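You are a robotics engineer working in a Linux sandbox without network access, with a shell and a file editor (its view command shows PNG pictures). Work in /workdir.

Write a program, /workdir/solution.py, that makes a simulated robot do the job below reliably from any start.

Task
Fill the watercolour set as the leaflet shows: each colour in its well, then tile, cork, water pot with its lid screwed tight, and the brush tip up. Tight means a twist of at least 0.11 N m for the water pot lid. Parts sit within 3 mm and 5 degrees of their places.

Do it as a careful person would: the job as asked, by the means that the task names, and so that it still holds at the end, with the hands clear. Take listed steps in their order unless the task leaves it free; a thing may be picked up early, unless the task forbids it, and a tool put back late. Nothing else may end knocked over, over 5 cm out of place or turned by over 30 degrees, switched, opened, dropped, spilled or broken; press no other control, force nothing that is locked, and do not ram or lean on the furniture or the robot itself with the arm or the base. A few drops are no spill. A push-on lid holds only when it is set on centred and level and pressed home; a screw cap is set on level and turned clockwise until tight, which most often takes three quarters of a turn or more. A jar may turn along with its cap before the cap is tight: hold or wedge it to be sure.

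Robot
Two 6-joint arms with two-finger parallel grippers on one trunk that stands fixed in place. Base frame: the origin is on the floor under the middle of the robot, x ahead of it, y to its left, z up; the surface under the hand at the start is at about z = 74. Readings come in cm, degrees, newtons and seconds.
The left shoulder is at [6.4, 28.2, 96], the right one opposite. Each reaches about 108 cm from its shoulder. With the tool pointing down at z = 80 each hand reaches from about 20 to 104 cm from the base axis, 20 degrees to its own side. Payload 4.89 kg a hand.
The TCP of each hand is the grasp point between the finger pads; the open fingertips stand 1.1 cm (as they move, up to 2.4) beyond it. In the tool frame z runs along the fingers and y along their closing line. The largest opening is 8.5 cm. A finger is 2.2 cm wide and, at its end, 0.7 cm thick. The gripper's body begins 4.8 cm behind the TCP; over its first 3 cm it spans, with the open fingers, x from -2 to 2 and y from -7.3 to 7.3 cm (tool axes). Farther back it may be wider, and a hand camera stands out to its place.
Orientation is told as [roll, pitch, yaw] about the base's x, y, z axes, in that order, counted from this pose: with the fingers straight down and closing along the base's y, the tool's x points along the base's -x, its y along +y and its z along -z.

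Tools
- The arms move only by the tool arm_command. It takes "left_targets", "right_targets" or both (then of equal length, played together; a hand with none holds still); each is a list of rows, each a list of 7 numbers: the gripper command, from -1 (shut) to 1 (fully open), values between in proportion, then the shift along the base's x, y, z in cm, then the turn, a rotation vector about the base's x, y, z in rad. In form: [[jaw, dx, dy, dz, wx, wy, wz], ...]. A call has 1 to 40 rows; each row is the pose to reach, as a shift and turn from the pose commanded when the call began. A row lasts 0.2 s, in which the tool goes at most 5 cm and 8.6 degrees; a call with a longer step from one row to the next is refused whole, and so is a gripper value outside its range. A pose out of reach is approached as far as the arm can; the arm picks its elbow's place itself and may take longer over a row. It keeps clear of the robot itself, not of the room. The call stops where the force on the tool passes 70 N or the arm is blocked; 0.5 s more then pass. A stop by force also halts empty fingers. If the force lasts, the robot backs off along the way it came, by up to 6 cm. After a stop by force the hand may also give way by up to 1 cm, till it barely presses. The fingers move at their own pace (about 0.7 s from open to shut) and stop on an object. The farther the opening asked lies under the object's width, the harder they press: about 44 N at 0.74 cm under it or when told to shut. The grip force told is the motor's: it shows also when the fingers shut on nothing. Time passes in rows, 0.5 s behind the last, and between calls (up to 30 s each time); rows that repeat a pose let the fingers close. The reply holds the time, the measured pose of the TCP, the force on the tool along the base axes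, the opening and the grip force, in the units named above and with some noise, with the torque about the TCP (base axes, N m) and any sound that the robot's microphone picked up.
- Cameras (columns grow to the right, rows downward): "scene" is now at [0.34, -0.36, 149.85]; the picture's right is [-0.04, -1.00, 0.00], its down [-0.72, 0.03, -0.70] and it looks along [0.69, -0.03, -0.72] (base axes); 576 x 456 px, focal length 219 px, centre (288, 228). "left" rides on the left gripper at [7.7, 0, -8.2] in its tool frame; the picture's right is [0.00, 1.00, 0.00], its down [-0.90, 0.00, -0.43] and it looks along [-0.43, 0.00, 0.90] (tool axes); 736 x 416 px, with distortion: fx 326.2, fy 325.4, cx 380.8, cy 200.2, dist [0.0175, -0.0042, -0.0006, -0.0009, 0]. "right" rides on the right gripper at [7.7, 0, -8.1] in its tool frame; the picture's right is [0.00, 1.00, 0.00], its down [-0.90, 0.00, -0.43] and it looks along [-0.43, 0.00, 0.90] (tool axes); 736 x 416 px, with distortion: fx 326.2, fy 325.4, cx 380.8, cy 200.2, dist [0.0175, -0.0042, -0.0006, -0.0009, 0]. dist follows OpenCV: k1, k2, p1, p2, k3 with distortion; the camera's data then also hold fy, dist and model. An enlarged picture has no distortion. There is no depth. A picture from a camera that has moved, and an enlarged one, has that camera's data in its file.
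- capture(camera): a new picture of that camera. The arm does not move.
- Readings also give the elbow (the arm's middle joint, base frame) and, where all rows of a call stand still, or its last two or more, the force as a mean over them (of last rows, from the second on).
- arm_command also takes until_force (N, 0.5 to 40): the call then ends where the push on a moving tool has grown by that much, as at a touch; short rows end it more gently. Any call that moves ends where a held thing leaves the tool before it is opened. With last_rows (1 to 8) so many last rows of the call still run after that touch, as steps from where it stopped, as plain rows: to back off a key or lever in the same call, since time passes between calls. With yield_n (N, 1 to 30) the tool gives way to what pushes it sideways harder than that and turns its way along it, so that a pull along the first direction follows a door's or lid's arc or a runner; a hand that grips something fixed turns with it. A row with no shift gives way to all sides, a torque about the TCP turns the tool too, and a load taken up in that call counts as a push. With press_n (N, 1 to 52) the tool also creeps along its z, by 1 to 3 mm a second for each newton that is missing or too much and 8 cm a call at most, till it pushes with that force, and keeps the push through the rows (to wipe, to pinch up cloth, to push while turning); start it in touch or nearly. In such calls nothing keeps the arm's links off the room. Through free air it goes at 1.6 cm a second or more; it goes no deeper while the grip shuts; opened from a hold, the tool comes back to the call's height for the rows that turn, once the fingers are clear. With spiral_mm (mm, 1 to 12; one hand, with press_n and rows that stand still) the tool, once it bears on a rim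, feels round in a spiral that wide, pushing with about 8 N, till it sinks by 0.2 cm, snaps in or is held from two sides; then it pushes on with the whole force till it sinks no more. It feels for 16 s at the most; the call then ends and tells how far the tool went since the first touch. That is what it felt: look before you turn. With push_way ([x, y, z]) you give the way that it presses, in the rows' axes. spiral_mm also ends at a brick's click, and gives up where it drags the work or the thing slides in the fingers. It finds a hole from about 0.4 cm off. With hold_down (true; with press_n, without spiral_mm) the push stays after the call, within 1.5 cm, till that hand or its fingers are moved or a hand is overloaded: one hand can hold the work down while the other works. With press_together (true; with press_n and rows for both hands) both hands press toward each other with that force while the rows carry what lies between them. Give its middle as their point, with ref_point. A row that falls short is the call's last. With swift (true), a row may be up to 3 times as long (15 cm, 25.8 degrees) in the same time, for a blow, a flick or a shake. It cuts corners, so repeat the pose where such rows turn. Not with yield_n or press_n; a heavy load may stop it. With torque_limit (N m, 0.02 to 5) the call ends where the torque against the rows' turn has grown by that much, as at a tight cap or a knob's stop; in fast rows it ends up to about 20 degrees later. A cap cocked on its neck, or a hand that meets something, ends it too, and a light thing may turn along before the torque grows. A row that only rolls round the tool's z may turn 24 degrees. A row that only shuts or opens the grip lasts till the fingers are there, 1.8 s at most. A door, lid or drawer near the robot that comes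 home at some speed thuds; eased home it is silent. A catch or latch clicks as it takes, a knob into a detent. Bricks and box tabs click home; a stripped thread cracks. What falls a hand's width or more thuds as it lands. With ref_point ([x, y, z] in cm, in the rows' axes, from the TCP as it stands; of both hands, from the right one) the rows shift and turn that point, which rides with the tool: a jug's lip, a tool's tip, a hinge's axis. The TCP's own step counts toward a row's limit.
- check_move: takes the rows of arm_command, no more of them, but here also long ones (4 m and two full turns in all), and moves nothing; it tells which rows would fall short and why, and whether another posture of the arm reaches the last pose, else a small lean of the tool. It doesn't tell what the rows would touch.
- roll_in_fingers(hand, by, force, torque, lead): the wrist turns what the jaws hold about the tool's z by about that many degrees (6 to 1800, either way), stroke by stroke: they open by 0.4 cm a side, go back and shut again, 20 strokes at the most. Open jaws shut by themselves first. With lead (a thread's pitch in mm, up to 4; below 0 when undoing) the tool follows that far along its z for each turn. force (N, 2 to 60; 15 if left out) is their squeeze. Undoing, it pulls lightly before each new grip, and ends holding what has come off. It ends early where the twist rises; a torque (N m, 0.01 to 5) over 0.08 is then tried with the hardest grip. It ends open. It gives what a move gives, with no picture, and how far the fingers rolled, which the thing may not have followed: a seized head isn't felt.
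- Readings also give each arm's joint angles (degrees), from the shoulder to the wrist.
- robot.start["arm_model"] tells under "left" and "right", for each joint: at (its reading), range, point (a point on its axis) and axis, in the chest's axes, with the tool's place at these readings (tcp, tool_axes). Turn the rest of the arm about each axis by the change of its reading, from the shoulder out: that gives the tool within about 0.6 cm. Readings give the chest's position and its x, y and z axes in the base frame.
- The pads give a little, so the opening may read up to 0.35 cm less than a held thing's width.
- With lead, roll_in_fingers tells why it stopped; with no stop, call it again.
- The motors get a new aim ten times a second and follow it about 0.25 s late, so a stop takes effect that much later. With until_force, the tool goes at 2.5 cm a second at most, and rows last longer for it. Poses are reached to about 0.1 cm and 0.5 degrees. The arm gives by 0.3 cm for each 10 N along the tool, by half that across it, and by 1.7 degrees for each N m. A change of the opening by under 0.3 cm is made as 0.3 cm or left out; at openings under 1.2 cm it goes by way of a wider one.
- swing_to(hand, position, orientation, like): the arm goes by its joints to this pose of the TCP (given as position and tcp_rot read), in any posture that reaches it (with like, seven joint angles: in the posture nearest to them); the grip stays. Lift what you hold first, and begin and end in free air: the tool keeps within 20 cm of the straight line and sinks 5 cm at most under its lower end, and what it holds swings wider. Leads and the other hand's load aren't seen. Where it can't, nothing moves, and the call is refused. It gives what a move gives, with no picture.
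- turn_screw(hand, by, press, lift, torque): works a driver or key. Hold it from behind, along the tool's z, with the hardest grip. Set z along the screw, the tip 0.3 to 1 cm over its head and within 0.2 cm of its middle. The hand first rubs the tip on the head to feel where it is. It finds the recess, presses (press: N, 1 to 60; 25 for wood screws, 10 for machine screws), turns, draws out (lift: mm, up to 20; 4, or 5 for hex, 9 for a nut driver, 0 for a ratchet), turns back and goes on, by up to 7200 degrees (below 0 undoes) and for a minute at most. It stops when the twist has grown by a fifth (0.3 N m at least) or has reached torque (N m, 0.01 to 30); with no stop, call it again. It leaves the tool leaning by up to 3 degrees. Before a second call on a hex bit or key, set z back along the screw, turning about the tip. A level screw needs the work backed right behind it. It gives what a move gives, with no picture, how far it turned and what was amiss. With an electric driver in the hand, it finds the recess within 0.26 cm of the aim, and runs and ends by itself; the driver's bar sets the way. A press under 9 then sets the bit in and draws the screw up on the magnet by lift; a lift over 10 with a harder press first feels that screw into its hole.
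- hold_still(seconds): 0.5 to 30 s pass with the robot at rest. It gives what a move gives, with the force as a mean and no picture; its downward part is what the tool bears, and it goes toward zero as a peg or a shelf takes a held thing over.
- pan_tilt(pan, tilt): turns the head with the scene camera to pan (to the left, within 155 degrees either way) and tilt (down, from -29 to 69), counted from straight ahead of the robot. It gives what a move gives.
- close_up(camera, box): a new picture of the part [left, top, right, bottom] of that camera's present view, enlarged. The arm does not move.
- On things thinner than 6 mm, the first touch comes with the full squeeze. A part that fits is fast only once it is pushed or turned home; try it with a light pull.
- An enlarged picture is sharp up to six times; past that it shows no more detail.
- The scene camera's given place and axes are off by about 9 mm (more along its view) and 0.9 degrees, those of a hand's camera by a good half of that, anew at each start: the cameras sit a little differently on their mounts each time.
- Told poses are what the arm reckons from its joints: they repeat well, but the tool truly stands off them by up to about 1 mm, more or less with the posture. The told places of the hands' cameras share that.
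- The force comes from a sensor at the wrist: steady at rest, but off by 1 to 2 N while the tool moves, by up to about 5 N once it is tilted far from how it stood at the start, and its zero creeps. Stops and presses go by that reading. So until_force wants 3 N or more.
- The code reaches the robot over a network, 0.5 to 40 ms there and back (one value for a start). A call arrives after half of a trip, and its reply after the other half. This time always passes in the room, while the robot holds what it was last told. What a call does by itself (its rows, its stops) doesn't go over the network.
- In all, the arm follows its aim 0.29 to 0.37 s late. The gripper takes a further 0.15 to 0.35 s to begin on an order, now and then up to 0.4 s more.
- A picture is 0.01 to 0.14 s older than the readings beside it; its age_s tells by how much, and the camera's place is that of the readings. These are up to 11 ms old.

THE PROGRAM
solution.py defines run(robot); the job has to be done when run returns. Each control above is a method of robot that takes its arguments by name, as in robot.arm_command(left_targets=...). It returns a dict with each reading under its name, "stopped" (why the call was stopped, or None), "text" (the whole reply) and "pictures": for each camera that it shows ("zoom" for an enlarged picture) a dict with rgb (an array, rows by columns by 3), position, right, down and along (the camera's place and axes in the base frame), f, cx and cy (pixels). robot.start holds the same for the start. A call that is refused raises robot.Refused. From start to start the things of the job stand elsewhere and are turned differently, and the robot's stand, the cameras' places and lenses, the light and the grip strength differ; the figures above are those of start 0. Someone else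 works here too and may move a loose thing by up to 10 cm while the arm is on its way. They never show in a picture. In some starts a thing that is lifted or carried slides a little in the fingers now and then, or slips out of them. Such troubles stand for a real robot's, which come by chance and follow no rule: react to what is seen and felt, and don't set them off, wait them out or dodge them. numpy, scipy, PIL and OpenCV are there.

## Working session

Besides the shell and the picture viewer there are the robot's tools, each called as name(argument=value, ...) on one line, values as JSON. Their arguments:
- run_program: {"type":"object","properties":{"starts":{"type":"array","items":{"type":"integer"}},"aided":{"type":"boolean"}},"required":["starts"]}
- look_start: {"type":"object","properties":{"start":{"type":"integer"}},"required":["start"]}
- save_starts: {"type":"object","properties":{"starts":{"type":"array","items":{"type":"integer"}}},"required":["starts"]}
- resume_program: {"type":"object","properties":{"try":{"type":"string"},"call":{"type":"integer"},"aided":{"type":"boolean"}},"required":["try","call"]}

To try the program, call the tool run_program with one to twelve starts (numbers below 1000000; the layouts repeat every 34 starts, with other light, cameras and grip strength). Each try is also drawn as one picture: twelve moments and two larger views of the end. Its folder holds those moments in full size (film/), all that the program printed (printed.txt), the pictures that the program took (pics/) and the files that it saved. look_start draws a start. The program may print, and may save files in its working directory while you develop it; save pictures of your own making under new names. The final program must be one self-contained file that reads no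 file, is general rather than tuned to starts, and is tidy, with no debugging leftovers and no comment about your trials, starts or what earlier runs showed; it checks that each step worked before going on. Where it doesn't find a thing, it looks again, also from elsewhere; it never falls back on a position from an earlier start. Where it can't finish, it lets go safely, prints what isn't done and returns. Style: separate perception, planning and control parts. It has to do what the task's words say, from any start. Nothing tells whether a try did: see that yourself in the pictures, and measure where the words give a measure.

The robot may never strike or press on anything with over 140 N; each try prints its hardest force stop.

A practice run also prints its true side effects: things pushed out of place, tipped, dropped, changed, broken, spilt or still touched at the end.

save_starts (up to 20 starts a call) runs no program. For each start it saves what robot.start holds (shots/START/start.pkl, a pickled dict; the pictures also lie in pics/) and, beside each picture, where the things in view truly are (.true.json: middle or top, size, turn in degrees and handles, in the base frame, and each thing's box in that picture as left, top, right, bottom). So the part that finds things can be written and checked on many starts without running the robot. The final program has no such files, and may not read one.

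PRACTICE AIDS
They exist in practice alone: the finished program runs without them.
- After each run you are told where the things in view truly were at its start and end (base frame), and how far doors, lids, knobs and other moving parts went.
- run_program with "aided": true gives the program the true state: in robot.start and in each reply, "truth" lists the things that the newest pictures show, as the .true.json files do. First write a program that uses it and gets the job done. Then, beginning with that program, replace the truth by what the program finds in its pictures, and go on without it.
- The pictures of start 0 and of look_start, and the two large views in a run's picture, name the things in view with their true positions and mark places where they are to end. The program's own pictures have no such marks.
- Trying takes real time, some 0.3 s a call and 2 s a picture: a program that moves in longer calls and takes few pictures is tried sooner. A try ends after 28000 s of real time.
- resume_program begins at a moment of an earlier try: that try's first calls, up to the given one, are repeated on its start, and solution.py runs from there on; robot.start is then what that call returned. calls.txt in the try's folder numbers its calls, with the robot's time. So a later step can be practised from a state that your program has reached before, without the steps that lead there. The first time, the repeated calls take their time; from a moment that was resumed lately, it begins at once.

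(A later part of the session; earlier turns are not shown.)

```bash
cd /workdir && cat src/d3_world.py src/e_kin.py src/g_rig.py
```

```text
# --------------------------------------------------------------------------------------
# What is known about the workplace
# --------------------------------------------------------------------------------------

class Thing:
    """A part: its shape and pose, the name of its place once it sits there, and what has been learnt of it."""

    def __init__(self, shape, pose, support):
        self.shape, self.pose, self.support = shape, pose, support
        self.seated_as = None
        self.paint_notes, self.paint_hint = [], np.full(len(PAINTS), 8.0)
        self.doubts, self.inspected = 0, False

    def boxes(self):
        return [box.moved(self.pose) for box in self.shape.boxes]

    def upright(self):
        return self.pose[2, 2] > 0.75

    def note_paint(self, view, close):
        """Notes how badly each paint explains a picture. Paint seen from the side says little; a sure note that
        gainsays the earlier ones replaces them."""
        colour = paint_of(view, self.pose) if self.shape is PAN else None
        if colour is None:
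            return
        if not self.upright():
            self.paint_notes, self.paint_hint = [], np.minimum(paint_misfits(colour, 0.35), 12)
            return
        misfits = np.minimum(paint_misfits(colour, 0.07), 25) if close else 0.6 * np.minimum(paint_misfits(colour, 0.12), 25)
        earlier = self.paint_misfits()
        if close and (earlier + misfits).min() > earlier.min() + misfits.min() + 10:
            self.paint_notes = []
        self.paint_notes.append(misfits)

    def paint_misfits(self):
        """The likeliest paint's mean misfit, and for the others what all notes together hold against them."""
        if not self.paint_notes:
            return self.paint_hint
        total = np.sum(self.paint_notes, axis=0)
        return total - total.min() * (1 - 1 / len(self.paint_notes))

    def misfit(self, name):
        """How badly the named paint explains what was seen."""
        return self.paint_misfits()[list(PAINTS).index(name)] if name in PAINTS else 0.0

    def distrust(self):
        """How likely it is that a mere pattern of edges was taken for a part."""
        toppled = self.shape is not BRUSH and not self.upright()
        return 5 * self.doubts + 30 * max(0, 0.9 - self.support) + 3 * toppled

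    def certain(self):
        least = 0.68 if self.upright() or self.shape is BRUSH else 0.8
        return self.inspected or (self.support > least and not self.doubts)


class Workplace:
    """The board with the furniture around it, the holder and the parts; also the sightings and grips that failed."""

    def __init__(self, board, holder):
        self.board, self.holder = board, holder
        self.things, self.unnamed, self.clutter = [], [], []
        self.refuted, self.shunned = [], []

    @property
    def table_height(self):
        return self.board[2, 3] - BOARD_SIZE[2]

    def leaflet(self):
        """The leaflet leans back behind the board's far edge."""
        foot = self.board @ pose_of((17.1, 0, -0.35), turn(Y, 30))
        return Box.between((0, -21, -1), (6, 21, 30)).moved(foot)

    def furniture(self):
        drop = -BOARD_SIZE[2]
        table, wall = Box.between((-60, -90, drop - 20), (60, 90, drop)), Box.between((33, -90, drop), (60, 90, 90))
        brush_rest = [Box.between((10.7, y - 0.42, 0), (12.9, y + 0.42, 1.1)) for y in (-1.5, 4.6)]
        return [box.moved(self.board) for box in [table, wall, BOARD.body] + brush_rest] + [self.leaflet()] + self.clutter

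    def obstacles(self, without=None):
        boxes = [box for thing in self.things if thing is not without for box in thing.boxes()]
        return self.furniture() + [HOLDER.body.moved(self.holder)] + boxes

    def ground(self, point):
        """The height of the surface under a point, or None where no part can lie."""
        x, y, _ = carry(inverse(self.board), point)
        if not (-42 < x < 27 and abs(y) < 58) or (x > 17.5 and abs(y) < 21):
            return None
        tops = [thing.pose[2, 3] + thing.shape.height for thing in self.things if thing.seated_as and thing.shape is not BRUSH
                and np.all(np.abs(carry(inverse(thing.pose), point)[:2]) < thing.shape.body.half[:2] + 0.9)]
        if tops:
            return max(tops)
        for slab, pose in ((HOLDER, self.holder), (BOARD, self.board)):
            if np.all(np.abs(carry(inverse(pose), point)[:2]) < slab.body.half[:2]):
                return pose[2, 3]
        return self.table_height

    def screens_around(self, thing):
        """Boxes of what stands near a thing and may hide it."""
        middle = middle_of(thing.shape, thing.pose)
        near = [other for other in self.things
                if other is not thing and 1.5 < np.linalg.norm(middle_of(other.shape, other.pose) - middle) < 14]
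        return [box.grown(0.1) for other in near for box in other.boxes()] + [HOLDER.body.moved(self.holder)]

    def seated(self, name):
        return next((thing for thing in self.things if thing.seated_as == name), None)

    def wanted(self, shape):
        """The names of the parts of a shape that aren't in their places yet."""
        return [name for name in STEPS if SHAPES[name] is shape and not self.seated(name)]

    def naming(self):
        """The loose thing that is likeliest to be each wanted part. The paints are shared out all at once."""
        found = {}
        for shape in KINDS:
            names = self.wanted(shape)
            things = [thing for thing in self.things if thing.shape is shape and not thing.seated_as]
            costs = np.reshape([thing.misfit(name) + thing.distrust() for thing in things for name in names],
                               (len(things), len(names)))
            found.update((names[column], things[row]) for row, column in zip(*linear_sum_assignment(costs)))
        return found

    def missing(self, names):
        """Those of the named parts that haven't been seen anywhere beyond much doubt."""
        naming = self.naming()
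        return [name for name in names if not self.seated(name) and not (name in naming and naming[name].certain())]

    def rival(self, name):
        """A pan not yet inspected that is taken for a paint which the named pan might show as well; or None."""
        naming = self.naming()
        thing = naming[name]
        return next((other for paint, other in naming.items() if name in PAINTS and paint in PAINTS and not other.inspected
                     and thing.misfit(paint) < thing.misfit(name) + 12 and thing.upright()), None)

    def add(self, things):
        """Takes in newly seen things. No more are named than the set has parts; the others are kept in reserve."""
        known = self.things + self.unnamed
        for thing in things:
            thing.doubts = sum(other.shape is thing.shape and overlap(thing, other) for other in self.refuted)
            same = [other for other in known if other.shape is thing.shape and not other.seated_as and overlap(thing, other)]
            if all(thing.distrust() < other.distrust() - 1.5 and not other.inspected for other in same):
                known = [other for other in known if other not in same] + [thing]
        self.things = known
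        likeliest = list(self.naming().values())
        self.things = [thing for thing in known if thing.seated_as or thing in likeliest]
        self.unnamed = [thing for thing in known if thing not in self.things]

    def refute(self, thing):
        """Forgets a thing that a close look didn't bear out, and remembers where that was."""
        self.things.remove(thing)
        self.refuted.append(thing)
        self.add([])

    def support_of(self, thing, view):
        """How well a picture bears out that a thing is where it was; 1 if it doesn't show that spot."""
        fit = fit_pose(thing.shape, thing.pose, [view], 0.3, leeway(0.15, 1.5, rise=0.08), self.screens_around(thing))
        return fit.support if fit.supports else 1.0

    def is_seated(self, shape, pose):
        """Whether a shape at a pose is one of the parts that are in their places already."""
        return any(np.linalg.norm(middle_of(shape, thing.pose) - middle_of(shape, pose)) < 0.8
                   for thing in self.things if thing.seated_as and thing.shape is shape)

    def seat(self, name):
        """The pose in which a part is to end."""
        if name == "lid":
            foot = self.seated("pot").pose if self.seated("pot") else self.seat("pot")
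            return pose_of(carry(foot, Z * POT.size[2]), self.holder[:3, :3])
        return self.holder @ pose_of(np.r_[PLACES[name], -depth_of(name)])

    def sits(self, thing, name):
        seat = self.seat(name)
        distance, angle = gap_between(nearest_likeness(thing.shape, thing.pose, seat), seat)
        return distance < 0.25 and angle < 4.0

    def filled_holder(self):
        back = inverse(self.holder)
        return HOLDER.bearing([(thing.shape, back @ thing.pose) for thing in self.things if thing.seated_as])

    def move_holder(self, pose):
        level = levelled(pose)
        for thing in self.things:
            if thing.seated_as:
                thing.pose = level @ inverse(self.holder) @ thing.pose
        self.holder = level


def depth_of(name):
    """How far a part goes down into its place, or the lid over the neck."""
    return {"brush": HOLE_DEPTH, "lid": POT.height - POT.size[2]}.get(name, WELL_DEPTH)

# --------------------------------------------------------------------------------------
# Planning
# --------------------------------------------------------------------------------------

MAX_OPENING = 8.52
RELEASE = 0.7
SQUEEZE = 0.9
STAND_OFF = 3.5
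LID_GRIP_HEIGHT = 0.3
LID_STROKE = 150
LID_PRESS = 4.0


class Linkage:
    """Closed-form kinematics of one arm in its elbow-up posture, from the robot's arm model."""

    def __init__(self, start, side):
        model = start["arm_model"][side]
        points = np.array(model["point"]) + start["chest position"]
        axes = np.array(model["axis"])
        tcp = np.array(model["tcp"]) + start["chest position"]
        self.outward = 1.0 if side == "left" else -1.0
        self.base = points[0]
        across = axes[1]

        def in_plane(vector):
            return np.linalg.norm(vector - across * (vector @ across))

        self.upper = in_plane(points[3] - points[1])
        self.fore = in_plane(points[4] - points[3])
        self.wrist_link = abs((points[6] - points[5]) @ axes[5])
        self.hand_link = abs((tcp - points[5]) @ axes[6])
        self.offset = abs((tcp - self.base) @ across)
        self.spin_limit = model["range"][6][1]

    def wrist_frame(self, position, approach):
        """Wrist centre, the arm plane's inward normal and the last but one joint axis."""
        centre = position - self.hand_link * approach
        way = centre[:2] - self.base[:2]
        sine = self.offset / max(np.linalg.norm(way), self.offset)
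        azimuth = np.arctan2(way[1], way[0]) + self.outward * np.arcsin(sine)
        right = np.array([np.sin(azimuth), -np.cos(azimuth), 0.0])
        return centre, self.outward * right, unit(np.cross(right, approach))

    def spin(self, pose):
        """The last joint's angle at a tool pose."""
        _, _, axis = self.wrist_frame(pose[:3, 3], pose[:3, 2])
        return np.degrees(np.arctan2(pose[:3, 1] @ axis, -pose[:3, 0] @ axis))

    def with_spin(self, position, approach, spin):
        _, _, axis = self.wrist_frame(position, approach)
        x_axis = turn(approach, spin) @ -axis
        return pose_of(position, np.column_stack([x_axis, np.cross(approach, x_axis), approach]))

    def slack(self, pose, spare=15):
        """How much farther (cm) the arm could stretch or fold at a tool pose; below 0 if it can't get there."""
        centre, inward, axis = self.wrist_frame(pose[:3, 3], pose[:3, 2])
        span = np.linalg.norm(centre - self.wrist_link * axis - self.offset * inward - self.base)
        if abs(self.spin(pose)) > self.spin_limit - spare or abs(pose[:3, 2] @ inward) > 0.9:
            return -10.0
        return min(self.upper + self.fore - span, span - 20.0)

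    def wrist_spheres(self, pose):
        """Spheres (x, y, z, radius) that cover the wrist's housings and the forearm's end."""
        centre, inward, axis = self.wrist_frame(pose[:3, 3], pose[:3, 2])
        bend = centre - self.wrist_link * axis
        points = [centre, centre - 3 * pose[:3, 2], bend, bend - 3 * axis, bend - self.offset * inward]
        return np.column_stack([points, np.full(len(points), 6.0)])

    def between(self, start, end, share):
        """A pose on the way from start to end, along which the last joint stays inside its range."""
        position, approach = (start[:3, column] + share * (end - start)[:3, column] for column in (3, 2))
        return self.with_spin(position, unit(approach), self.spin(start) + share * (self.spin(end) - self.spin(start)))

    def steps(self, start, end, stride, degrees=8.0):
        """Poses from start (left out) to end, no farther apart than a stride and some degrees."""
        count = max(1, int(abs(self.spin(end) - self.spin(start)) / degrees))
        while True:
            poses = [self.between(start, end, (index + 1) / count) for index in range(count)]
            longest = np.max([gap_between(*pair) for pair in zip([start] + poses, poses)], axis=0)
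            excess = (longest / (stride, degrees)).max()
            if excess <= 1:
                return poses
            count = max(count + 1, int(count * excess))

# --------------------------------------------------------------------------------------
# Control: the robot's arms and cameras
# --------------------------------------------------------------------------------------

SIDES = ("right", "left")


class Setback(Exception):
    """A step didn't work as planned; the robot has to look again."""


class Rig:
    """The robot: its latest readings, its calibrated cameras and its moves."""

    def __init__(self, robot):
        self.robot, self.readings = robot, robot.start
        pictures = robot.start["pictures"]
        self.lenses = dict(pictures)
        self.linkages = {side: Linkage(robot.start, side) for side in SIDES}
        self.cameras = {side: inverse(self.tool(side)) @ told_pose(pictures[side]) for side in SIDES}
        self.mounts = {camera: np.eye(4) for camera in pictures}
        self.openings = {side: MAX_OPENING for side in SIDES}
        self.held_width = dict.fromkeys(SIDES)
        self.aims = {side: self.tool(side) for side in SIDES}

    def tool(self, side):
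        rotation = Rotation.from_euler("xyz", self.readings[side + "_tcp_rot"], degrees=True).as_matrix()
        return pose_of(self.readings[side + "_position"], rotation @ TOOL_DOWN)

    def opening(self, side):
        return self.readings[side + "_grip_width"]

    def force(self, side):
        return np.array(self.readings[side + "_contact_force"])

    def call(self, control, **arguments):
        """Runs a control that gives readings, and tells why it stopped early, if it did."""
        try:
            self.readings = getattr(self.robot, control)(**arguments)
        except self.robot.Refused as refusal:
            raise Setback(f"the robot refused {control}: {refusal}") from refusal
        return self.readings["stopped"]

    def twist(self, side):
        """The torque with which the work resists a clockwise turn."""
        return self.readings[side + "_moment"][2]

    def follow(self, side, poses, **options):
        """Moves the tool through poses, a row for each; tells why it stopped early, if it did.

        Rows count from the pose last commanded, which isn't told: `aims` follows it, drawn toward the readings.
        """
        jaw = 2 * self.openings[side] / MAX_OPENING - 1
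        while poses:
            origin, count = self.aims[side], 1
            while count < min(len(poses), 40) and gap_between(origin, poses[count])[1] < 160:
                count += 1
            rows = [[jaw] + step_between(origin, pose).tolist() for pose in poses[:count]]
            stopped = self.call("arm_command", **{side + "_targets": rows}, **options)
            self.aims[side], poses = poses[count - 1], poses[count:]
            if stopped or "press_n" in options:
                self.aims[side] = self.tool(side)
                return stopped
        error = step_between(self.aims[side], self.tool(side))
        self.aims[side] = nudged(self.aims[side], error * (0.3 if np.linalg.norm(error[:3]) < 0.12 else 1.0))
        return None

    def move(self, side, corners, opening=None, stride=4.5, settle=2, **options):
        """Moves the tool through corner poses, in rows no longer than a stride."""
        if opening is not None:
            self.openings[side] = float(np.clip(opening, 0, MAX_OPENING))
        poses, last = [], self.aims[side]
        for corner in corners:
            if max(gap_between(last, corner)) > 1e-3:
                poses += poses[-1:] + self.linkages[side].steps(last, corner, stride)
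                last = corner
        return self.follow(side, poses + [last] * settle, **options)

    def lift(self, side, height):
        return self.move(side, [shifted(self.aims[side], height * Z)], stride=0.75)

    def draw_back(self, side, length):
        return self.move(side, [self.aims[side] @ pose_of(-Z * length)], stride=1.2)

    def set_jaws(self, side, opening):
        self.move(side, [], opening, settle=3)

    def screens(self):
        """Boxes around the fingers of both hands."""
        boxes = []
        for side in SIDES:
            width = self.held_width[side]
            screens = finger_screens(self.opening(side), 0.15) if width is None else finger_screens(width, -0.06)
            boxes += [box.moved(self.tool(side)) for box in screens]
        return boxes

    def view(self, picture, camera):
        return View(picture, camera, self.mounts[camera], self.screens())

    def tool_in(self, view):
        """The tool's pose at the moment of a hand camera's picture."""
        return view.told @ inverse(self.cameras[view.camera])

    def look(self, camera):
        picture = self.robot.capture(camera=camera)["pictures"][camera]
        self.lenses[camera] = picture
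        return self.view(picture, camera)

    def frame_of(self, camera, points):
        """The box, in a camera's plain picture, around some points."""
        lens = self.lenses[camera]
        pose = told_pose(lens) if camera == "scene" else self.tool(camera) @ self.cameras[camera]
        local = carry(inverse(pose @ self.mounts[camera]), points)
        pixels = lens["f"] * local[:, :2] / np.maximum(local[:, 2:], 1.0) + (lens["cx"], lens["cy"])
        return pixels.min(axis=0), pixels.max(axis=0)

    def enlarged(self, camera, centre, zoom):
        size = np.array(self.lenses[camera]["rgb"].shape[1::-1])
        half = np.floor(size / zoom / 2)
        centre = np.round(np.clip(centre, half, size - half))
        box = [int(value) for value in np.r_[centre - half, centre + half]]
        return self.robot.close_up(camera=camera, box=box)["pictures"]["zoom"]

    def look_at(self, camera, box, most=4.0):
        """An enlarged picture that shows a whole box."""
        low, high = self.frame_of(camera, box.corners())
        zoom = np.clip((self.lenses[camera]["rgb"].shape[1::-1] / (high - low)).min(), 1.1, most)
        return self.view(self.enlarged(camera, (low + high) / 2, zoom), camera)

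    def panorama(self, corners, focal):
        """One sharp picture of an area, pieced together from enlarged pictures of the head camera."""
        self.look("scene")
        lens = self.lenses["scene"]
        size = np.array(lens["rgb"].shape[1::-1])
        zoom = min(6.0, focal / lens["f"])
        low, high = (np.clip(corner, 0, size) for corner in self.frame_of("scene", corners))
        piece = size / zoom
        counts = np.maximum(np.ceil((high - low) / (piece - 4)), 1).astype(int)
        centres = [np.linspace(low[axis] + piece[axis] / 2 - 1, high[axis] - piece[axis] / 2 + 1, counts[axis]) for axis in (0, 1)]
        whole = dict(lens, f=lens["f"] * zoom, cx=(lens["cx"] - low[0]) * zoom, cy=(lens["cy"] - low[1]) * zoom)
        whole["rgb"] = np.zeros(tuple(((high - low) * zoom).astype(int)[::-1]) + (3,), np.uint8)
        for centre in itertools.product(*centres):
            part = self.enlarged("scene", np.array(centre), zoom)
            scale = whole["f"] / part["f"]
            shift = [whole[key] - 0.5 - scale * (part[key] - 0.5) for key in ("cx", "cy")]
            matrix = np.column_stack([scale * np.eye(2), shift])
            warped = cv2.warpAffine(part["rgb"], matrix, whole["rgb"].shape[1::-1], flags=cv2.INTER_CUBIC, borderMode=cv2.BORDER_REPLICATE)
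            covered = cv2.warpAffine(np.ones(part["rgb"].shape[:2], np.uint8), matrix, whole["rgb"].shape[1::-1], flags=cv2.INTER_NEAREST)
            whole["rgb"][covered > 0] = warped[covered > 0]
        return self.view(whole, "scene")

    def face(self, point):
        """Turns the head toward a point."""
        way = point - told_pose(self.lenses["scene"])[:3, 3]
        pan, tilt = np.degrees([np.arctan2(way[1], way[0]), np.arctan2(-way[2], np.hypot(*way[:2]))])
        self.call("pan_tilt", pan=float(pan), tilt=float(tilt))
```

```bash
cd /workdir && cat src/f_plan.py
```

```text
def fingertip(opening):
    """How far the fingertips stand beyond the TCP; they swing forward as they close."""
    return np.sqrt(5.75 ** 2 - (opening / 2 - 0.57) ** 2) - 3.3


def finger_screens(opening, margin):
    """Boxes in the tool frame that cover the fingers as the cameras see them."""
    tip, half = fingertip(opening), opening / 2
    return [box for sign in (-1, 1) for box in (
        Box.between((-1.25, sign * (half - margin), tip + 0.15), (1.25, sign * (half + 1.55), tip - 4)),
        Box.between((-2.0, sign * (half - 0.3), tip - 3.9), (2.0, sign * (half + 3.5), -9)))]


@functools.lru_cache(maxsize=256)
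def hand_spheres(opening):
    """Spheres (x, y, z, radius) in the tool frame that cover the gripper, with room to spare away from the fingers."""
    tip, half = fingertip(opening), opening / 2
    spheres = []
    for sign in (-1, 1):
        for x, back in itertools.product((-1.05, -0.5, 0, 0.5, 1.05), (0, 0.6, 1.3, 2.2, 3.2)):
            thickness = 0.75 if back < 0.5 or abs(x) > 1 else 1.3
            spheres += [(x, sign * half, tip - back, 0.05), (x, sign * (half + thickness), tip - back, 0.05)]
        knuckle = np.linspace((half + 2.3, tip - 4.6), (5.8 + 0.2 * half, -7 - 0.35 * half), 4)
        spheres += [(x, sign * y, z, 1.2) for x in (-1.1, 1.1) for y, z in knuckle]
        spheres += [(0, sign * 2.3, z, 2.5) for z in (-6.8, -9)] + [(-4.3, sign, z, 2.0) for z in (-9, -11)]
    spheres += [(0, 0, z, 4.4) for z in (-13, -16.5, -20)] + [(8.4, 0, -9.6, 2.6), (5.3, 0, -11, 1.6)]
    return np.array(spheres)


def load_spheres(shape, in_hand):
    """Spheres in the tool frame on the outline of a held part."""
    grid = np.array(list(itertools.product(np.linspace(-1, 1, 3), np.linspace(-1, 1, 3), np.linspace(-1, 1, 5))))
    points = carry(in_hand @ shape.body.pose, grid * shape.body.half)
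    return np.column_stack([points, np.zeros(len(points))])


class Obstacles:
    """Many boxes, for quick tests of clearance."""

    def __init__(self, boxes):
        self.centres = np.array([box.pose[:3, 3] for box in boxes])
        self.axes = np.array([box.pose[:3, :3] for box in boxes])
        self.halves = np.array([box.half for box in boxes])

    def clearance(self, spheres):
        excess = np.abs((spheres[None, :, :3] - self.centres[:, None]) @ self.axes) - self.halves[:, None]
        distance = np.sqrt((np.maximum(excess, 0) ** 2).sum(axis=2)) + np.minimum(excess.max(axis=2), 0)
        return (distance - spheres[:, 3]).min()


class Grip:
    """A way to hold a part: the tool's pose in the part's frame, the width between the pads, and how awkward it is.

    A skewed grip closes askew to the part's sides, so it has to span more, and turns the part as it closes.
    """

    def __init__(self, tips, closing, approach, width, cost=0.0, skew=np.zeros(3)):
        rotation = np.column_stack([np.cross(closing, approach), closing, approach])
        self.pose = pose_of(tips - approach * fingertip(width), rotation)
        self.width, self.cost, self.skew = width, cost, skew
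        angle = np.linalg.norm(skew)
        self.span = width / np.cos(angle) + 3.2 * np.tan(angle)


def block_grip(shape, closing, approach, floors, slide=0.0, skew=np.zeros(3)):
    """A grip over a part's middle whose fingertips stay above floors, given as (normal, height over that face)."""
    width, twist = np.abs(closing) @ shape.size, Rotation.from_rotvec(skew)
    closing, approach = twist.apply([closing, approach])
    across = np.cross(closing, approach)
    tips = shape.body.pose[:3, 3] + slide * across
    for normal, height in floors:
        level = shape.body.pose[:3, 3] @ normal - np.abs(normal) @ shape.body.half + height + 1.05 * abs(across @ normal)
        tips = tips + normal * (level - tips @ normal)
    return Grip(tips, closing, approach, width, 2 * abs(slide) + 10 * np.linalg.norm(skew), skew)


def seating_grips(shape):
    """Grips with which a part can be put into its place."""
    if shape is BRUSH:
        for angle, depth in itertools.product((56, 51), (0.9, 0.4, -0.2)):
            approach = turn(Y, angle) @ -Z
            yield Grip(Z * 3.6 + approach * depth, Y, approach, shape.size[0], 3 * (0.9 - depth) + (56 - angle) / 3)
        return
    heights = {LID: (LID_GRIP_HEIGHT,), POT: (1.1, 2.0), CORK: (0.9, 1.4)}.get(shape, (0.45, 0.8))
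    for closing, height in itertools.product((Y, X) if shape.folds == 2 else (Y,), heights):
        for pitch in (0,) if shape is LID else (0, 8, -8, 16, -16):
            if np.abs(closing) @ shape.size < 7:
                grip = block_grip(shape, closing, turn(closing, pitch) @ -Z, [(Z, height)])
                grip.cost = abs(pitch) / 6 + 0.5 * (closing is X) + 1.5 * (height > heights[0])
                yield grip


def moving_grips(shape, up, new_up, skews=(0,), rise=0.0):
    """Grips for moving a part that lies with one axis up to where it lies with another; `rise` sets them higher."""
    skews = [np.radians(skew) * up for skew in skews]
    if up @ new_up < 0.5:
        closing = np.cross(up, new_up)
        for angle, skew in itertools.product((45, 38, 52), skews) if np.abs(closing) @ shape.size < 7 else ():
            yield block_grip(shape, closing, turn(closing, angle) @ -up, [(up, 0.25), (new_up, 0.25)], skew=skew)
        return
    height = 0.12 if shape is BRUSH else max(0.4, np.abs(up) @ shape.size - (2.0 if shape is POT else 0.9))
    closings = [axis for axis in (X, Y, Z) if abs(axis @ up) < 0.5 and axis @ shape.size < 7]
    slides = (1.3, 2.8) if shape is BRUSH else (0, 0.7, -0.7)
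    closings = closings[:1] if shape.folds > 2 and abs(up[2]) > 0.5 else closings
    for closing, sign, pitch, slide, skew in itertools.product(closings, (1, -1), range(-55, 56, 11), slides, skews):
        floor = up, height * np.cos(np.radians(pitch)) ** 2 + rise
        yield block_grip(shape, sign * closing, turn(closing, pitch) @ -up, [floor], slide * sign, skew)


def fingers_first(name, grip_pose, width):
    """How far over its seat a part still is when the fingertips are about to meet the holder."""
    lowest = carry(grip_pose, [(x, 0, fingertip(width)) for x in (-1.05, 1.05)])[:, 2].min()
    return 0.0 if name == "lid" else float(np.clip(depth_of(name) + 0.12 - lowest, 0, 0.5))


def up_axis(pose):
    """The axis of a part that points upward most."""
    index = np.abs(pose[2, :3]).argmax()
    return np.eye(3)[index] * np.sign(pose[2, index])


def x_side_up(pose):
    """The pose of a lying round part, rolled so that its x axis points upward."""
    across = unit(np.cross(pose[:3, 2], Z))
    return pose_of(pose[:3, 3], np.column_stack([np.cross(across, pose[:3, 2]), across, pose[:3, 2]]))


def handled_as(shape, pose):
    """The like poses of a part that its grips can be laid on."""
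    if up_axis(pose)[2] != 0:
        return likenesses(shape, pose)
    if isinstance(shape, Round):
        return [x_side_up(pose) @ pose_of(rotation=turn(Z, roll)) for roll in (0, -15, 15, -30, 30)]
    return [pose]


class Transfer:
    """One arm's move of a part: its grip, the jaws' opening, and the axis to be up at a stop (None: to its place)."""

    def __init__(self, side, tool, grip, opening, cost):
        self.side, self.tool, self.grip, self.opening, self.cost = side, tool, grip, opening, cost
        self.up = None


class Planner:
    """Chooses viewpoints, grips, stops on the table and paths."""

    def __init__(self, linkages, cameras, place):
        self.linkages, self.cameras, self.place = linkages, cameras, place

    def clearance(self, side, tool, spheres, obstacles):
        moved = np.column_stack([carry(tool, spheres[:, :3]), spheres[:, 3]])
        return obstacles.clearance(np.vstack([moved, self.linkages[side].wrist_spheres(tool)]))

    def strain(self, side, tool, openings, obstacles, reserve=0.8):
        """The cost of working at a tool pose, coming along the tool and leaving upward; infinite if it can't be done."""
        linkage = self.linkages[side]
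        backed = tool @ pose_of(-Z * STAND_OFF)
        slack = min(linkage.slack(pose) for pose in (tool, backed, shifted(tool, 6 * Z)))
        if slack < reserve or tool[2, 2] > -0.45:
            return np.inf
        clearance = np.inf
        for pose, opening in [(tool, opening) for opening in openings] + [(backed, openings[0])]:
            clearance = min(clearance, self.clearance(side, pose, hand_spheres(opening), obstacles))
            if clearance < 0:
                return np.inf
        return angle_between(tool[:3, 2], -Z) / 12 + abs(linkage.spin(tool)) / 60 + 2 / slack + 4 * max(0, 0.3 - clearance)

    def best_tool(self, side, poses, grip_pose, openings, obstacles, reserve=0.8):
        """The least strain, with its tool pose, of a grip on any of several poses of a part."""
        options = []
        for tool in (pose @ grip_pose for pose in poses):
            strain = self.strain(side, tool, openings, obstacles, reserve)
            gaps = [gap_between(tool, bad) for bad in self.place.shunned] if np.isfinite(strain) else []
            options.append((strain + 4 * sum(distance < 1.5 and angle < 25 for distance, angle in gaps), tool))
        return min(options, key=lambda option: option[0], default=(np.inf, None))

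    def pickup(self, side, poses, grip, obstacles):
        """The best way for one arm to take a part, in any of its like poses, with a grip; or None."""
        for room, extra in ((1.8, 0.0), (1.1, 1.0), (0.7, 3.0)):
            opening = min(grip.span + room, MAX_OPENING)
            cost, tool = self.best_tool(side, poses, grip.pose, (opening, grip.width), obstacles)
            if np.isfinite(cost):
                return Transfer(side, tool, grip, opening, cost + extra + grip.cost)
        return None

    def seatings(self, name, obstacles, preferred=None):
        """Each arm and grip with which the named part can be put into its place, with the cost, cheapest first."""
        shape, found = SHAPES[name], []
        seats = likenesses(shape, self.place.seat(name))
        for side, grip in itertools.product(self.linkages, seating_grips(shape)):
            raised = [shifted(seat, fingers_first(name, grip.pose, grip.width) * Z) for seat in seats]
            cost, _ = self.best_tool(side, raised, grip.pose, (grip.width + RELEASE,), obstacles)
            if np.isfinite(cost):
                found.append((cost + 0.8 * (side != preferred), side, grip))
        return sorted(found, key=lambda seating: seating[0] + seating[2].cost)

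    def direct(self, shape, pose, seatings, obstacles):
        """The cheapest transfer straight from a pose into the place, or None."""
        best = None
        for cost, side, grip in seatings if shape is BRUSH or pose[2, 2] > 0.75 else ():
            if best and cost + grip.cost > best.cost:
                break
            transfer = self.pickup(side, handled_as(shape, pose), grip, obstacles)
            if transfer:
                transfer.cost += cost
                best = transfer if not best or transfer.cost < best.cost else best
        return best

    def stops(self, shape, up, near, obstacles_above):
        """Poses in which a part can be set down with an axis up on free, flat ground; the nearest first."""
        board, spots = self.place.board, []
        for x, y in itertools.product(np.arange(-34, 11, 4.0), np.arange(-36, 37, 4.0)):
            point = carry(board, (x, y, 0))
            room = np.linalg.norm(shape.size) / 2 + 1.0
            if abs(x + BOARD_SIZE[0] / 2) > room and abs(y) + room < BOARD_SIZE[1] / 2:
                point[2] = board[2, 3] if x > -BOARD_SIZE[0] / 2 else self.place.table_height
                free = obstacles_above.clearance(np.array([[*point[:2], point[2] + 1.0, room]]))
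                if free > 2.0:
                    spots.append((np.linalg.norm(point - near) + 3 * max(0, 6 - free), point))
        for _, point in sorted(spots, key=lambda spot: spot[0])[:60]:
            for angle in (0, 90, 180, 270, 45, 135, 225, 315):
                rotation = turn(Z, heading(board) + angle) @ align(up, Z)
                middle = point + Z * sag_of(shape, rotation)
                yield pose_of(middle - rotation @ shape.body.pose[:3, 3], rotation)

    def transfer(self, thing, name, preferred):
        """The next move of a part: into its place if one arm can do that, else to a stop that brings it nearer."""
        obstacles = Obstacles(self.place.obstacles(without=thing))
        seatings = self.seatings(name, obstacles, preferred)
        best = self.direct(thing.shape, thing.pose, seatings, obstacles)
        if best or not seatings:
            return best
        poses = handled_as(thing.shape, thing.pose)
        up = up_axis(poses[0])
        onward = [up] if thing.shape is BRUSH else [Y, -Y] if up[2] < 0 else [Z]
        askew = (15, -15, 30, -30)
        for new_ups, *manner in ((onward,), ([up],), ([up], (0,), 0.4), ([up], askew), ([up], askew, 0.4)):
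            for side, new_up in itertools.product(self.linkages, new_ups):
                grips = moving_grips(thing.shape, up, new_up, *manner)
                pickups = [self.pickup(side, poses, grip, obstacles) for grip in grips]
                for pickup in sorted(filter(None, pickups), key=lambda pickup: pickup.cost)[:4]:
                    cost, _ = self.stop_for(thing, name, side, pickup.grip.pose, pickup.grip.span, [new_up], seatings)
                    pickup.cost, pickup.up = pickup.cost + cost, new_up
                    if np.isfinite(cost) and (best is None or pickup.cost < best.cost):
                        best = pickup
                    if cost < 100:
                        break
            if best:
                return best
        return None

    def stop_for(self, thing, name, side, grip_pose, width, ups, seatings=None):
        """The cost and pose of the best stop for a part held with a grip; one that leads straight on is preferred."""
        shape = thing.shape
        boxes = self.place.obstacles(without=thing)
        obstacles = Obstacles(boxes)
        boxes += [box for other in self.place.unnamed for box in other.boxes()]
        standing = Obstacles([box for box in boxes if box.corners()[:, 2].max() > self.place.board[2, 3] + 0.2])
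        seatings = self.seatings(name, obstacles) if seatings is None else seatings
        near = (self.place.seat(name)[:3, 3] + thing.pose[:3, 3]) / 2
        options = []
        for up in ups:
            costs = ((self.strain(side, stop @ grip_pose, (width + 1.2,), obstacles), stop)
                     for stop in self.stops(shape, up, near, standing))
            good = 0
            for cost, stop in itertools.islice((pair for pair in costs if np.isfinite(pair[0])), 100):
                onward = self.direct(shape, stop, seatings, obstacles)
                options.append((cost + (onward.cost if onward else 100) + np.linalg.norm(stop[:3, 3] - near) / 15, stop))
                good += bool(onward) or (up[2] == 0 and shape is not BRUSH)
                if good >= 12:
                    break
        return min(options, key=lambda option: option[0], default=(np.inf, None))

    def resting_stop(self, load, ups):
        """Where a held part can be set down, as it is held, with one of some axes up; or None."""
        return self.stop_for(load.thing, load.name, load.side, inverse(load.in_hand), load.width, ups)[1]

    def seat_for(self, load):
        """Which of the like poses of its place suits a held part, as a turn in the place's frame; None if none does."""
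        obstacles = Obstacles([box.grown(-0.15) for box in self.place.obstacles(without=load.thing)])
        seat = self.place.seat(load.name)
        seats = likenesses(load.shape, seat)
        if load.shape is LID:
            seats = [like for like in seats if self.linkages[load.side].spin(load.tool_for(like)) < 30 - LID_STROKE]
        raised = [shifted(like, fingers_first(load.name, inverse(load.in_hand), load.width) * Z) for like in seats]
        cost, tool = self.best_tool(load.side, raised, inverse(load.in_hand), (load.width + RELEASE,), obstacles, 0.35)
        return pose_of(rotation=seat[:3, :3].T @ (tool @ load.in_hand)[:3, :3]) if np.isfinite(cost) else None

    def nearest_arm(self, thing):
        """The arm that reaches a thing most easily, and a tool pose over it."""
        tool = pose_of(thing.pose[:3, 3], TOOL_DOWN)
        return max(self.linkages, key=lambda side: self.linkages[side].slack(tool)), tool

    def viewpoint(self, side, target, distance, direction, yaw):
        """The tool pose from which the hand camera sees a target from a direction, clear of the fingers."""
        camera = self.cameras[side]
        sight = camera[:3, :3] @ unit((0, -0.17, 1))
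        rotation = turn(Z, yaw) @ TOOL_DOWN
        rotation = align(rotation @ sight, -direction) @ rotation
        return pose_of(target + distance * direction - rotation @ camera[:3, 3], rotation)

    def viewpoints(self, side, target, distances, leans, yaws):
        """All the viewpoints on a target that an arm can take, each with its direction and its strain."""
        obstacles, spheres = Obstacles(self.place.obstacles()), hand_spheres(MAX_OPENING)
        linkage, found = self.linkages[side], []
        for distance, lean, azimuth, yaw in itertools.product(distances, leans, range(0, 360, 30), yaws):
            direction = turn(Z, azimuth) @ turn(Y, lean) @ Z
            tool = self.viewpoint(side, target, distance, direction, yaw)
            tilt = angle_between(tool[:3, 2], -Z)
            if tilt < 50 and linkage.slack(tool) > 1.5 and self.clearance(side, tool, spheres, obstacles) > 1.5:
                found.append((tool, direction, tilt / 20 + abs(linkage.spin(tool)) / 90 + (distance - distances[0]) / 8))
        return found

    def calibration_views(self, side, count=5):
        """Viewpoints on the holder that differ as much as they can in the hand's orientation."""
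        options = self.viewpoints(side, self.place.holder[:3, 3], (30, 38), (10, 24, 38), (-100, -50, 0, 50, 100))

        def unlike(first, second):
            return gap_between(first, second)[1] + 2.5 * angle_between(first[2, :3], second[2, :3])

        chosen = [min(options, key=lambda option: option[2])[0]] if options else []
        while chosen and len(chosen) < count:
            chosen.append(max(options, key=lambda option: min(unlike(option[0], tool) for tool in chosen) - 10 * option[2])[0])
        return sorted(chosen, key=self.linkages[side].spin)

    def inspection_views(self, side, thing, tool):
        """Two viewpoints on a part from different directions, not far from the tool pose that will take it."""
        middle, yaw = middle_of(thing.shape, thing.pose), heading(tool) - 180
        yaws = (0, -40, 40) if tool[2, 2] > -0.8 else (yaw, (yaw + 180) % 360 / 2 - 90, 0)
        options = self.viewpoints(side, middle, (21, 28), (15, 28, 42), np.add(yaws, 50 * thing.doubts * (-1) ** thing.doubts))
        top = thing.pose[:3, 2]
        lying = abs(top[2]) < 0.6 and thing.shape is not BRUSH

        def cost(pair):
            (_, first, first_strain), (_, second, second_strain) = pair
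            if lying:
                sight = 12 * max(0, 0.4 - first @ top) + 12 * max(0, 0.4 + second @ top)
            else:
                sight = sum(max(0, angle_between(way, Z if top[2] < 0.6 else top) - 35) / 10 for way in (first, second))
            return first_strain + second_strain + sight + max(0, 40 - angle_between(first, second)) / 4

        options = sorted(options, key=lambda option: option[2])[:70]
        pair = min(itertools.permutations(options, 2), key=cost, default=())
        return sorted((option[0] for option in pair), key=lambda view: -gap_between(view, tool)[1])

    def path(self, side, start, goal, spheres, without=None):
        """Corner poses from start to goal: up, across at the lowest safe height, and down. None if there is none."""
        linkage, obstacles = self.linkages[side], Obstacles(self.place.obstacles(without))
        far = np.linalg.norm((goal - start)[:2, 3]) > 5

        def raised(pose, level):
            lowest = (carry(pose, spheres[:, :3])[:, 2] - spheres[:, 3]).min()
            return shifted(pose, Z * max(0.0, level - lowest))

        first = self.place.board[2, 3] + (POT.height + 0.8 if far else 1.0)
        for pull, rise in itertools.product((0, 12), (0, 1.2, 2.5, 4, 6, 9, 13, 18)):
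            corners = [raised(start, first + rise), raised(goal, first + rise)]
            if pull:
                halfway = linkage.between(*corners, 0.5)
                inward = unit((linkage.base - halfway[:3, 3]) * (1, 1, 0))
                corners.insert(1, raised(shifted(halfway, pull * inward), first + rise))
            poses = corners[:1] + [pose for leg in zip(corners, corners[1:]) for pose in linkage.steps(*leg, 2.0)]
            if all(linkage.slack(pose, spare=3) > 0.2 and self.clearance(side, pose, spheres, obstacles) > 0.6 for pose in poses):
                return corners + [goal]
        return None
```

```bash
cd /workdir && sed -n 1,300p src/h_job.py
```

```text
# --------------------------------------------------------------------------------------
# Control: the job, step by step
# --------------------------------------------------------------------------------------

SWEEP = ((10, 0), (10, 19), (10, 38), (-8, 38), (-8, 19), (-8, 0), (-8, -19), (10, -19), (10, -38), (-8, -38),
         (-26, -38), (-26, -19), (-26, 0), (-26, 19), (-26, 38))


class Load:
    """A part in a hand: its pose in the tool frame, and its width between the pads, now and once it lies square."""

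    def __init__(self, side, thing, name, in_hand, width, narrowest):
        self.side, self.thing, self.name, self.shape = side, thing, name, thing.shape
        self.in_hand, self.width, self.narrowest = in_hand, width, narrowest

    def tool_for(self, pose):
        return pose @ inverse(self.in_hand)


class Job:
    """Runs the leaflet's steps. One arm works at a time; the other waits at the side."""

    def __init__(self, robot):
        self.rig = Rig(robot)
        self.place = self.planner = self.load = self.working = None
        self.setbacks = 0

    # Moving about

    def parking_pose(self, side):
        outward = self.rig.linkages[side].outward
        return pose_of((36, 54 * outward, 108), turn(Z, 20 * outward) @ TOOL_DOWN)

    def park(self):
        side = self.working
        if side:
            try:
                self.travel(side, self.parking_pose(side))
            except Setback:
                self.rig.lift(side, 12)
                self.rig.move(side, [self.parking_pose(side)], stride=3.0)
            self.working = None

    def travel(self, side, goal, opening=None):
        """Takes a hand, with what it holds, to a pose."""
        if self.working != side:
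            self.park()
        self.working = side
        rig, load = self.rig, self.load
        if load:
            spheres = np.vstack([hand_spheres(load.width), load_spheres(load.shape, load.in_hand)])
        else:
            spheres = hand_spheres(max(rig.opening(side), opening or 0))
        corners = self.planner.path(side, rig.aims[side], goal, spheres, load and load.thing)
        if corners is None:
            raise Setback("there is no free path")
        stopped = rig.move(side, corners, opening, 3.5 if load else 4.5)
        if stopped or gap_between(rig.tool(side), goal)[0] > 0.6:
            raise Setback(f"the hand didn't arrive ({stopped})")

    # Getting to know the workplace

    def start(self):
        rig = self.rig
        for side in SIDES:
            rig.move(side, [self.parking_pose(side)])
        self.working = None
        self.place = Workplace(*self.find_set())
        self.planner = Planner(rig.linkages, rig.cameras, self.place)
        rig.face(self.place.board[:3, 3] - 10 * X)
        overview = self.overview()
        self.calibrate(overview)
        self.take_stock(overview)
        self.search(STEPS)

    def find_set(self):
        """Rough poses of the board and the holder; the head looks round till it sees them."""
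        for azimuth in (0, -35, 35, -70, 70):
            centre = turn(Z, azimuth) @ (72, 0, TABLE_HEIGHT + BOARD_SIZE[2] + HOLDER_SIZE[2])
            self.rig.face(centre)
            view = self.rig.panorama(Box(pose_of(centre, turn(Z, azimuth)), (33, 66, 0)).corners(), 650)
            holder = find_slab(view, HOLDER, centre, (28, 45), range(0, 360, 3))
            under = holder.pose[:3, 3] - Z * HOLDER_SIZE[2]
            board = find_slab(view, BOARD, under, (12, 28), np.arange(-45, 45, 1.5) + azimuth)
            note("find_set", holder.support, board.support)
            if holder.support > 0.6 and board.support > 0.4:
                return board.pose, holder.pose
        raise Setback("the holder isn't in sight")

    def overview(self):
        area = Box.between((-40, -52, 0), (26, 52, 2)).moved(self.place.board)
        return self.rig.panorama(area.corners(), 1250)

    def calibrate(self, overview):
        """Finds how the cameras sit on their mounts, from views of the holder."""
        rig, place = self.rig, self.place
        views = [overview]
        for side in SIDES:
            for tool in self.planner.calibration_views(side):
                self.travel(side, tool)
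                views.append(rig.look_at(side, HOLDER.body.moved(place.holder).grown(-2 * (X + Y)), most=1.5))
        seen = []
        for view in views:
            rough = find_slab(view, HOLDER, place.holder[:3, 3], (13, 13), heading(place.holder) + np.arange(-45, 46, 3))
            seen.append((view, fit_pose(HOLDER, rough.pose, [view], 0.15, leeway(2.0, 3.0))))
        note("calibration", [round(fit.support, 2) for _, fit in seen])
        seen = [(view, fit) for view, fit in seen if fit.support > 0.6]
        if {view.camera for view, _ in seen} != set(rig.mounts):
            raise Setback("a camera doesn't show the holder")
        holder, mounts = calibrate(*zip(*seen), levelled(seen[-1][1].pose))
        rig.mounts.update(mounts)
        place.move_holder(holder)
        overview.pose = overview.told @ rig.mounts["scene"]
        level = holder[2, 3] - HOLDER_SIZE[2]
        board = find_slab(overview, BOARD, np.r_[place.board[:2, 3], level], (4, 4), heading(place.board) + np.arange(-3, 4)).pose
        place.board = pose_of(overview.at_height(overview.project(board[:3, 3]), level), turn(Z, heading(board)))
        note("holder", holder[:3, 3], heading(holder), "board", place.board[:3, 3], heading(place.board))

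    def take_stock(self, view):
        """Brings the list of things up to date from an overview. Seated parts are doubted only at the end,
        as till then a part that has slipped may lie over them."""
        place, finished = self.place, not self.undone()
        place.clutter, place.unnamed = find_clutter(view, place.board), []
        for thing in list(place.things):
            if not thing.seated_as and place.support_of(thing, view) < 0.55:
                note("gone", thing)
                place.things.remove(thing)
            elif finished and place.support_of(thing, view) < 0.4:
                note("gone", thing, thing.seated_as)
                thing.seated_as = None
        self.add_sightings(view)

    def add_sightings(self, view):
        place, things = self.place, []
        seated = [thing.shape.body.moved(thing.pose).grown(0.1) for thing in place.things
                  if thing.seated_as and thing.shape is not POT and place.support_of(thing, view) > 0.6]
        for sighting in detect(view, [shape for shape in KINDS if place.wanted(shape)], place.ground, seated=seated):
            things.append(Thing(sighting.shape, sighting.pose, sighting.support))
            things[-1].note_paint(view, close=False)
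        place.add(things)
        note("seen", [(name, thing, thing.support, thing.misfit(name)) for name, thing in place.naming().items() if thing in things])
        note("dropped", [(thing, thing.support) for thing in things if thing in place.unnamed], "explained", len(seated), sum(bool(t.seated_as) for t in place.things))

    def survey(self):
        """Looks over the whole workplace again, with the arms out of the way."""
        self.park()
        view = self.overview()
        self.refind_holder(view)
        self.take_stock(view)

    def refind_holder(self, view):
        """Follows the holder if a picture shows that it has been moved."""
        place = self.place
        slab, level = place.filled_holder(), place.holder[2, 3]
        here = fit_pose(slab, place.holder, [view], 0.3, leeway(0.3, 0.2, spin=1.0, rise=0.05))
        if here.support < 0.7:
            rough = find_slab(view, slab, place.holder[:3, 3], (14, 14), heading(place.holder) + np.arange(-60, 61, 3))
            guess = pose_of(np.r_[rough.pose[:2, 3], level], turn(Z, heading(rough.pose)))
            there = fit_pose(slab, guess, [view], 0.7, leeway(1.0, 0.2, spin=3.0, rise=0.05))
            note("refind holder", here.support, there.support, there.pose[:3, 3])
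            here = there if there.support > here.support + 0.1 else here
        if here.support > 0.55 and max(gap_between(here.pose, place.holder)) > 0.3:
            place.move_holder(here.pose)

    def look_down(self, point):
        """Looks for parts around a point with a hand's camera, after each setback from another side."""
        side_on = turn(Z, 110 * self.setbacks) @ X
        options = [(strain + 1.5 * (side != self.working) + 3 * direction @ side_on, side, tool) for side in SIDES
                   for tool, direction, strain in self.planner.viewpoints(side, point, (32,), (12, 28), (-30, 0, 30))]
        if options:
            _, side, tool = min(options, key=lambda option: option[0])
            self.travel(side, tool, MAX_OPENING)
            self.add_sightings(self.rig.look_at(side, Box(pose_of(point), (11, 16, 1))))

    def search(self, names):
        """Looks closely at doubtful sightings, and over the whole workplace, till the named parts are found."""
        place = self.place
        spots = [place.holder[:3, 3]] + [carry(place.board, (x, y, 0)) for x, y in SWEEP]
        while spots and place.missing(names):
            doubtful = [thing for name, thing in place.naming().items() if name in place.missing(names) and thing.doubts < 2]
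            if doubtful:
                self.inspect(doubtful[0], *self.planner.nearest_arm(doubtful[0]))
            else:
                self.look_down(spots.pop(0))

    # Taking a part

    def inspect(self, thing, side, tool):
        """Measures a part from two directions; tells the pictures that it used, or None if the part isn't there."""
        place, views = self.place, []
        for viewpoint in self.planner.inspection_views(side, thing, tool):
            self.travel(side, viewpoint, MAX_OPENING)
            views.append(self.rig.look_at(side, thing.shape.body.moved(thing.pose).grown(2.2), most=3.0))
        fit = measure_part(thing.shape, thing.pose, views, place.ground, place.screens_around(thing))
        note("inspect", thing, fit.supports, Thing(thing.shape, fit.pose, 0))
        faint = len(fit.supports) < 2 or min(fit.supports) < 0.3 or fit.support < 0.6 - 0.05 * min(thing.doubts, 3)
        if faint or place.is_seated(thing.shape, fit.pose):
            place.refute(thing)
            return None
        thing.pose, thing.support, thing.inspected = fit.pose, 1.0, True
        for view in views:
            thing.note_paint(view, close=True)
        note("colours", sorted((round(thing.misfit(name)), name) for name in PAINTS)[:2])
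        return views

    def grasp(self, thing, name, transfer, views):
        """Closes the fingers on a part, after a last look from just above it."""
        rig, side, shape, grip = self.rig, transfer.side, thing.shape, transfer.grip
        self.travel(side, transfer.tool @ pose_of(-Z * STAND_OFF), transfer.opening)
        view = rig.look_at(side, shape.body.moved(thing.pose).grown(1.0), most=2.0)
        screens = self.place.screens_around(thing)
        views = [other for other in views if other.camera == side] + [view]
        fit = fit_pose(shape, thing.pose, views, 0.2, leeway(0.1, 0.5), screens)
        last = fit_pose(shape, fit.pose, [view], 0.2, leeway(0.1, 0.2, spin=1.0, rise=0.02), screens)
        note("last look", fit.supports, last.support, step_between(thing.pose, last.pose))
        if last.support < 0.45:
            self.place.shunned.append(transfer.tool)
            raise Setback("the part isn't where it was measured")
        tool = nearest_likeness(shape, last.pose, thing.pose) @ inverse(thing.pose) @ transfer.tool
        thing.pose = tool @ inverse(grip.pose)
        thing.note_paint(view, close=True)
        if self.place.naming().get(name) is not thing:
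            raise Setback("the pan shows another paint from close by")
        if rig.move(side, [tool @ pose_of(-Z * (STAND_OFF - 0.5)), tool], stride=0.5, until_force=6.0):
            self.place.shunned.append(tool)
            raise Setback("a finger touched something on the way down")
        rig.set_jaws(side, grip.width - SQUEEZE)
        note("gripped", rig.opening(side), grip.width, rig.readings[side + "_grasp_force"], step_between(tool, rig.tool(side)))
        width = float(np.clip(rig.opening(side), grip.width, grip.span))
        if not -0.45 < rig.opening(side) - width < 0.3:
            rig.set_jaws(side, transfer.opening)
            self.place.shunned.append(tool)
            raise Setback("the fingers didn't close on the part")
        turned = grip.skew * (grip.span - width) / max(grip.span - grip.width, 1e-6)
        middle = pose_of(shape.body.pose[:3, 3])
        in_hand = inverse(rig.tool(side)) @ thing.pose @ nudged(middle, np.r_[0, 0, 0, turned]) @ inverse(middle)
        in_hand[1, 3] -= middle_of(shape, in_hand)[1]
        self.load = Load(side, thing, name, in_hand, width, grip.width)
        rig.held_width[side] = width

    def holding(self):
        load = self.load
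        return load is not None and load.narrowest - 0.45 < self.rig.opening(load.side) < load.width + 0.3

    def check_hold(self):
        if not self.holding():
            raise Setback("the part has slipped out")

    def measure_load(self, view):
        """Finds how the part sits in the fingers; tells whether the picture shows that."""
        self.check_hold()
        load, tool = self.load, self.rig.tool_in(view)
        holder = HOLDER.body.moved(self.place.holder).grown(-0.05)
        fit = fit_in_hand(load.shape, tool, load.in_hand, Z * (fingertip(load.width) - 0.6), view, [holder])
        note("in hand", fit.supports, step_between(load.in_hand, inverse(tool) @ fit.pose))
        if fit.support > 0.45:
            load.in_hand = nearest_likeness(load.shape, inverse(tool) @ fit.pose, load.in_hand)
        load.thing.pose = tool @ load.in_hand
        return fit.support > 0.45

    # Putting a part down

    def let_go(self, room):
        """Opens the fingers and draws the hand back."""
        rig, load = self.rig, self.load
        load.thing.pose = rig.tool(load.side) @ load.in_hand
        rig.set_jaws(load.side, load.width + room)
        self.load, rig.held_width[load.side] = None, None
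        rig.draw_back(load.side, STAND_OFF)

    def set_down(self, ups):
        """Sets the held part down on free, flat ground, with one of some axes up."""
        rig, load = self.rig, self.load
        stop = self.planner.resting_stop(load, ups)
        if stop is None:
            raise Setback("there is no room to set the part down")
        note("stop", stop)
        self.travel(load.side, load.tool_for(shifted(stop, 1.5 * Z)))
        self.measure_load(rig.look(load.side))
        rig.move(load.side, [load.tool_for(shifted(stop, -0.3 * Z))], stride=0.15, settle=1, until_force=4.0)
        self.let_go(1.2)

    def put_aside(self):
        """Sets the held part down on free ground, or failing that on whatever is under it."""
        rig, load = self.rig, self.load
        up = up_axis(rig.tool(load.side) @ load.in_hand)
        try:
            rig.lift(load.side, 1.5)
            self.set_down([X] if load.shape is BRUSH else [Z] if up[2] > 0 else [Z, up])
        except Setback as setback:
            print(f"{load.name}: {setback}")
        if self.holding():
            rig.move(load.side, [shifted(rig.aims[load.side], -15 * Z)], stride=0.4, until_force=4.0)
            self.let_go(1.2)

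    # Putting a part into its place

    def measure_holder(self, view):
        place = self.place
```

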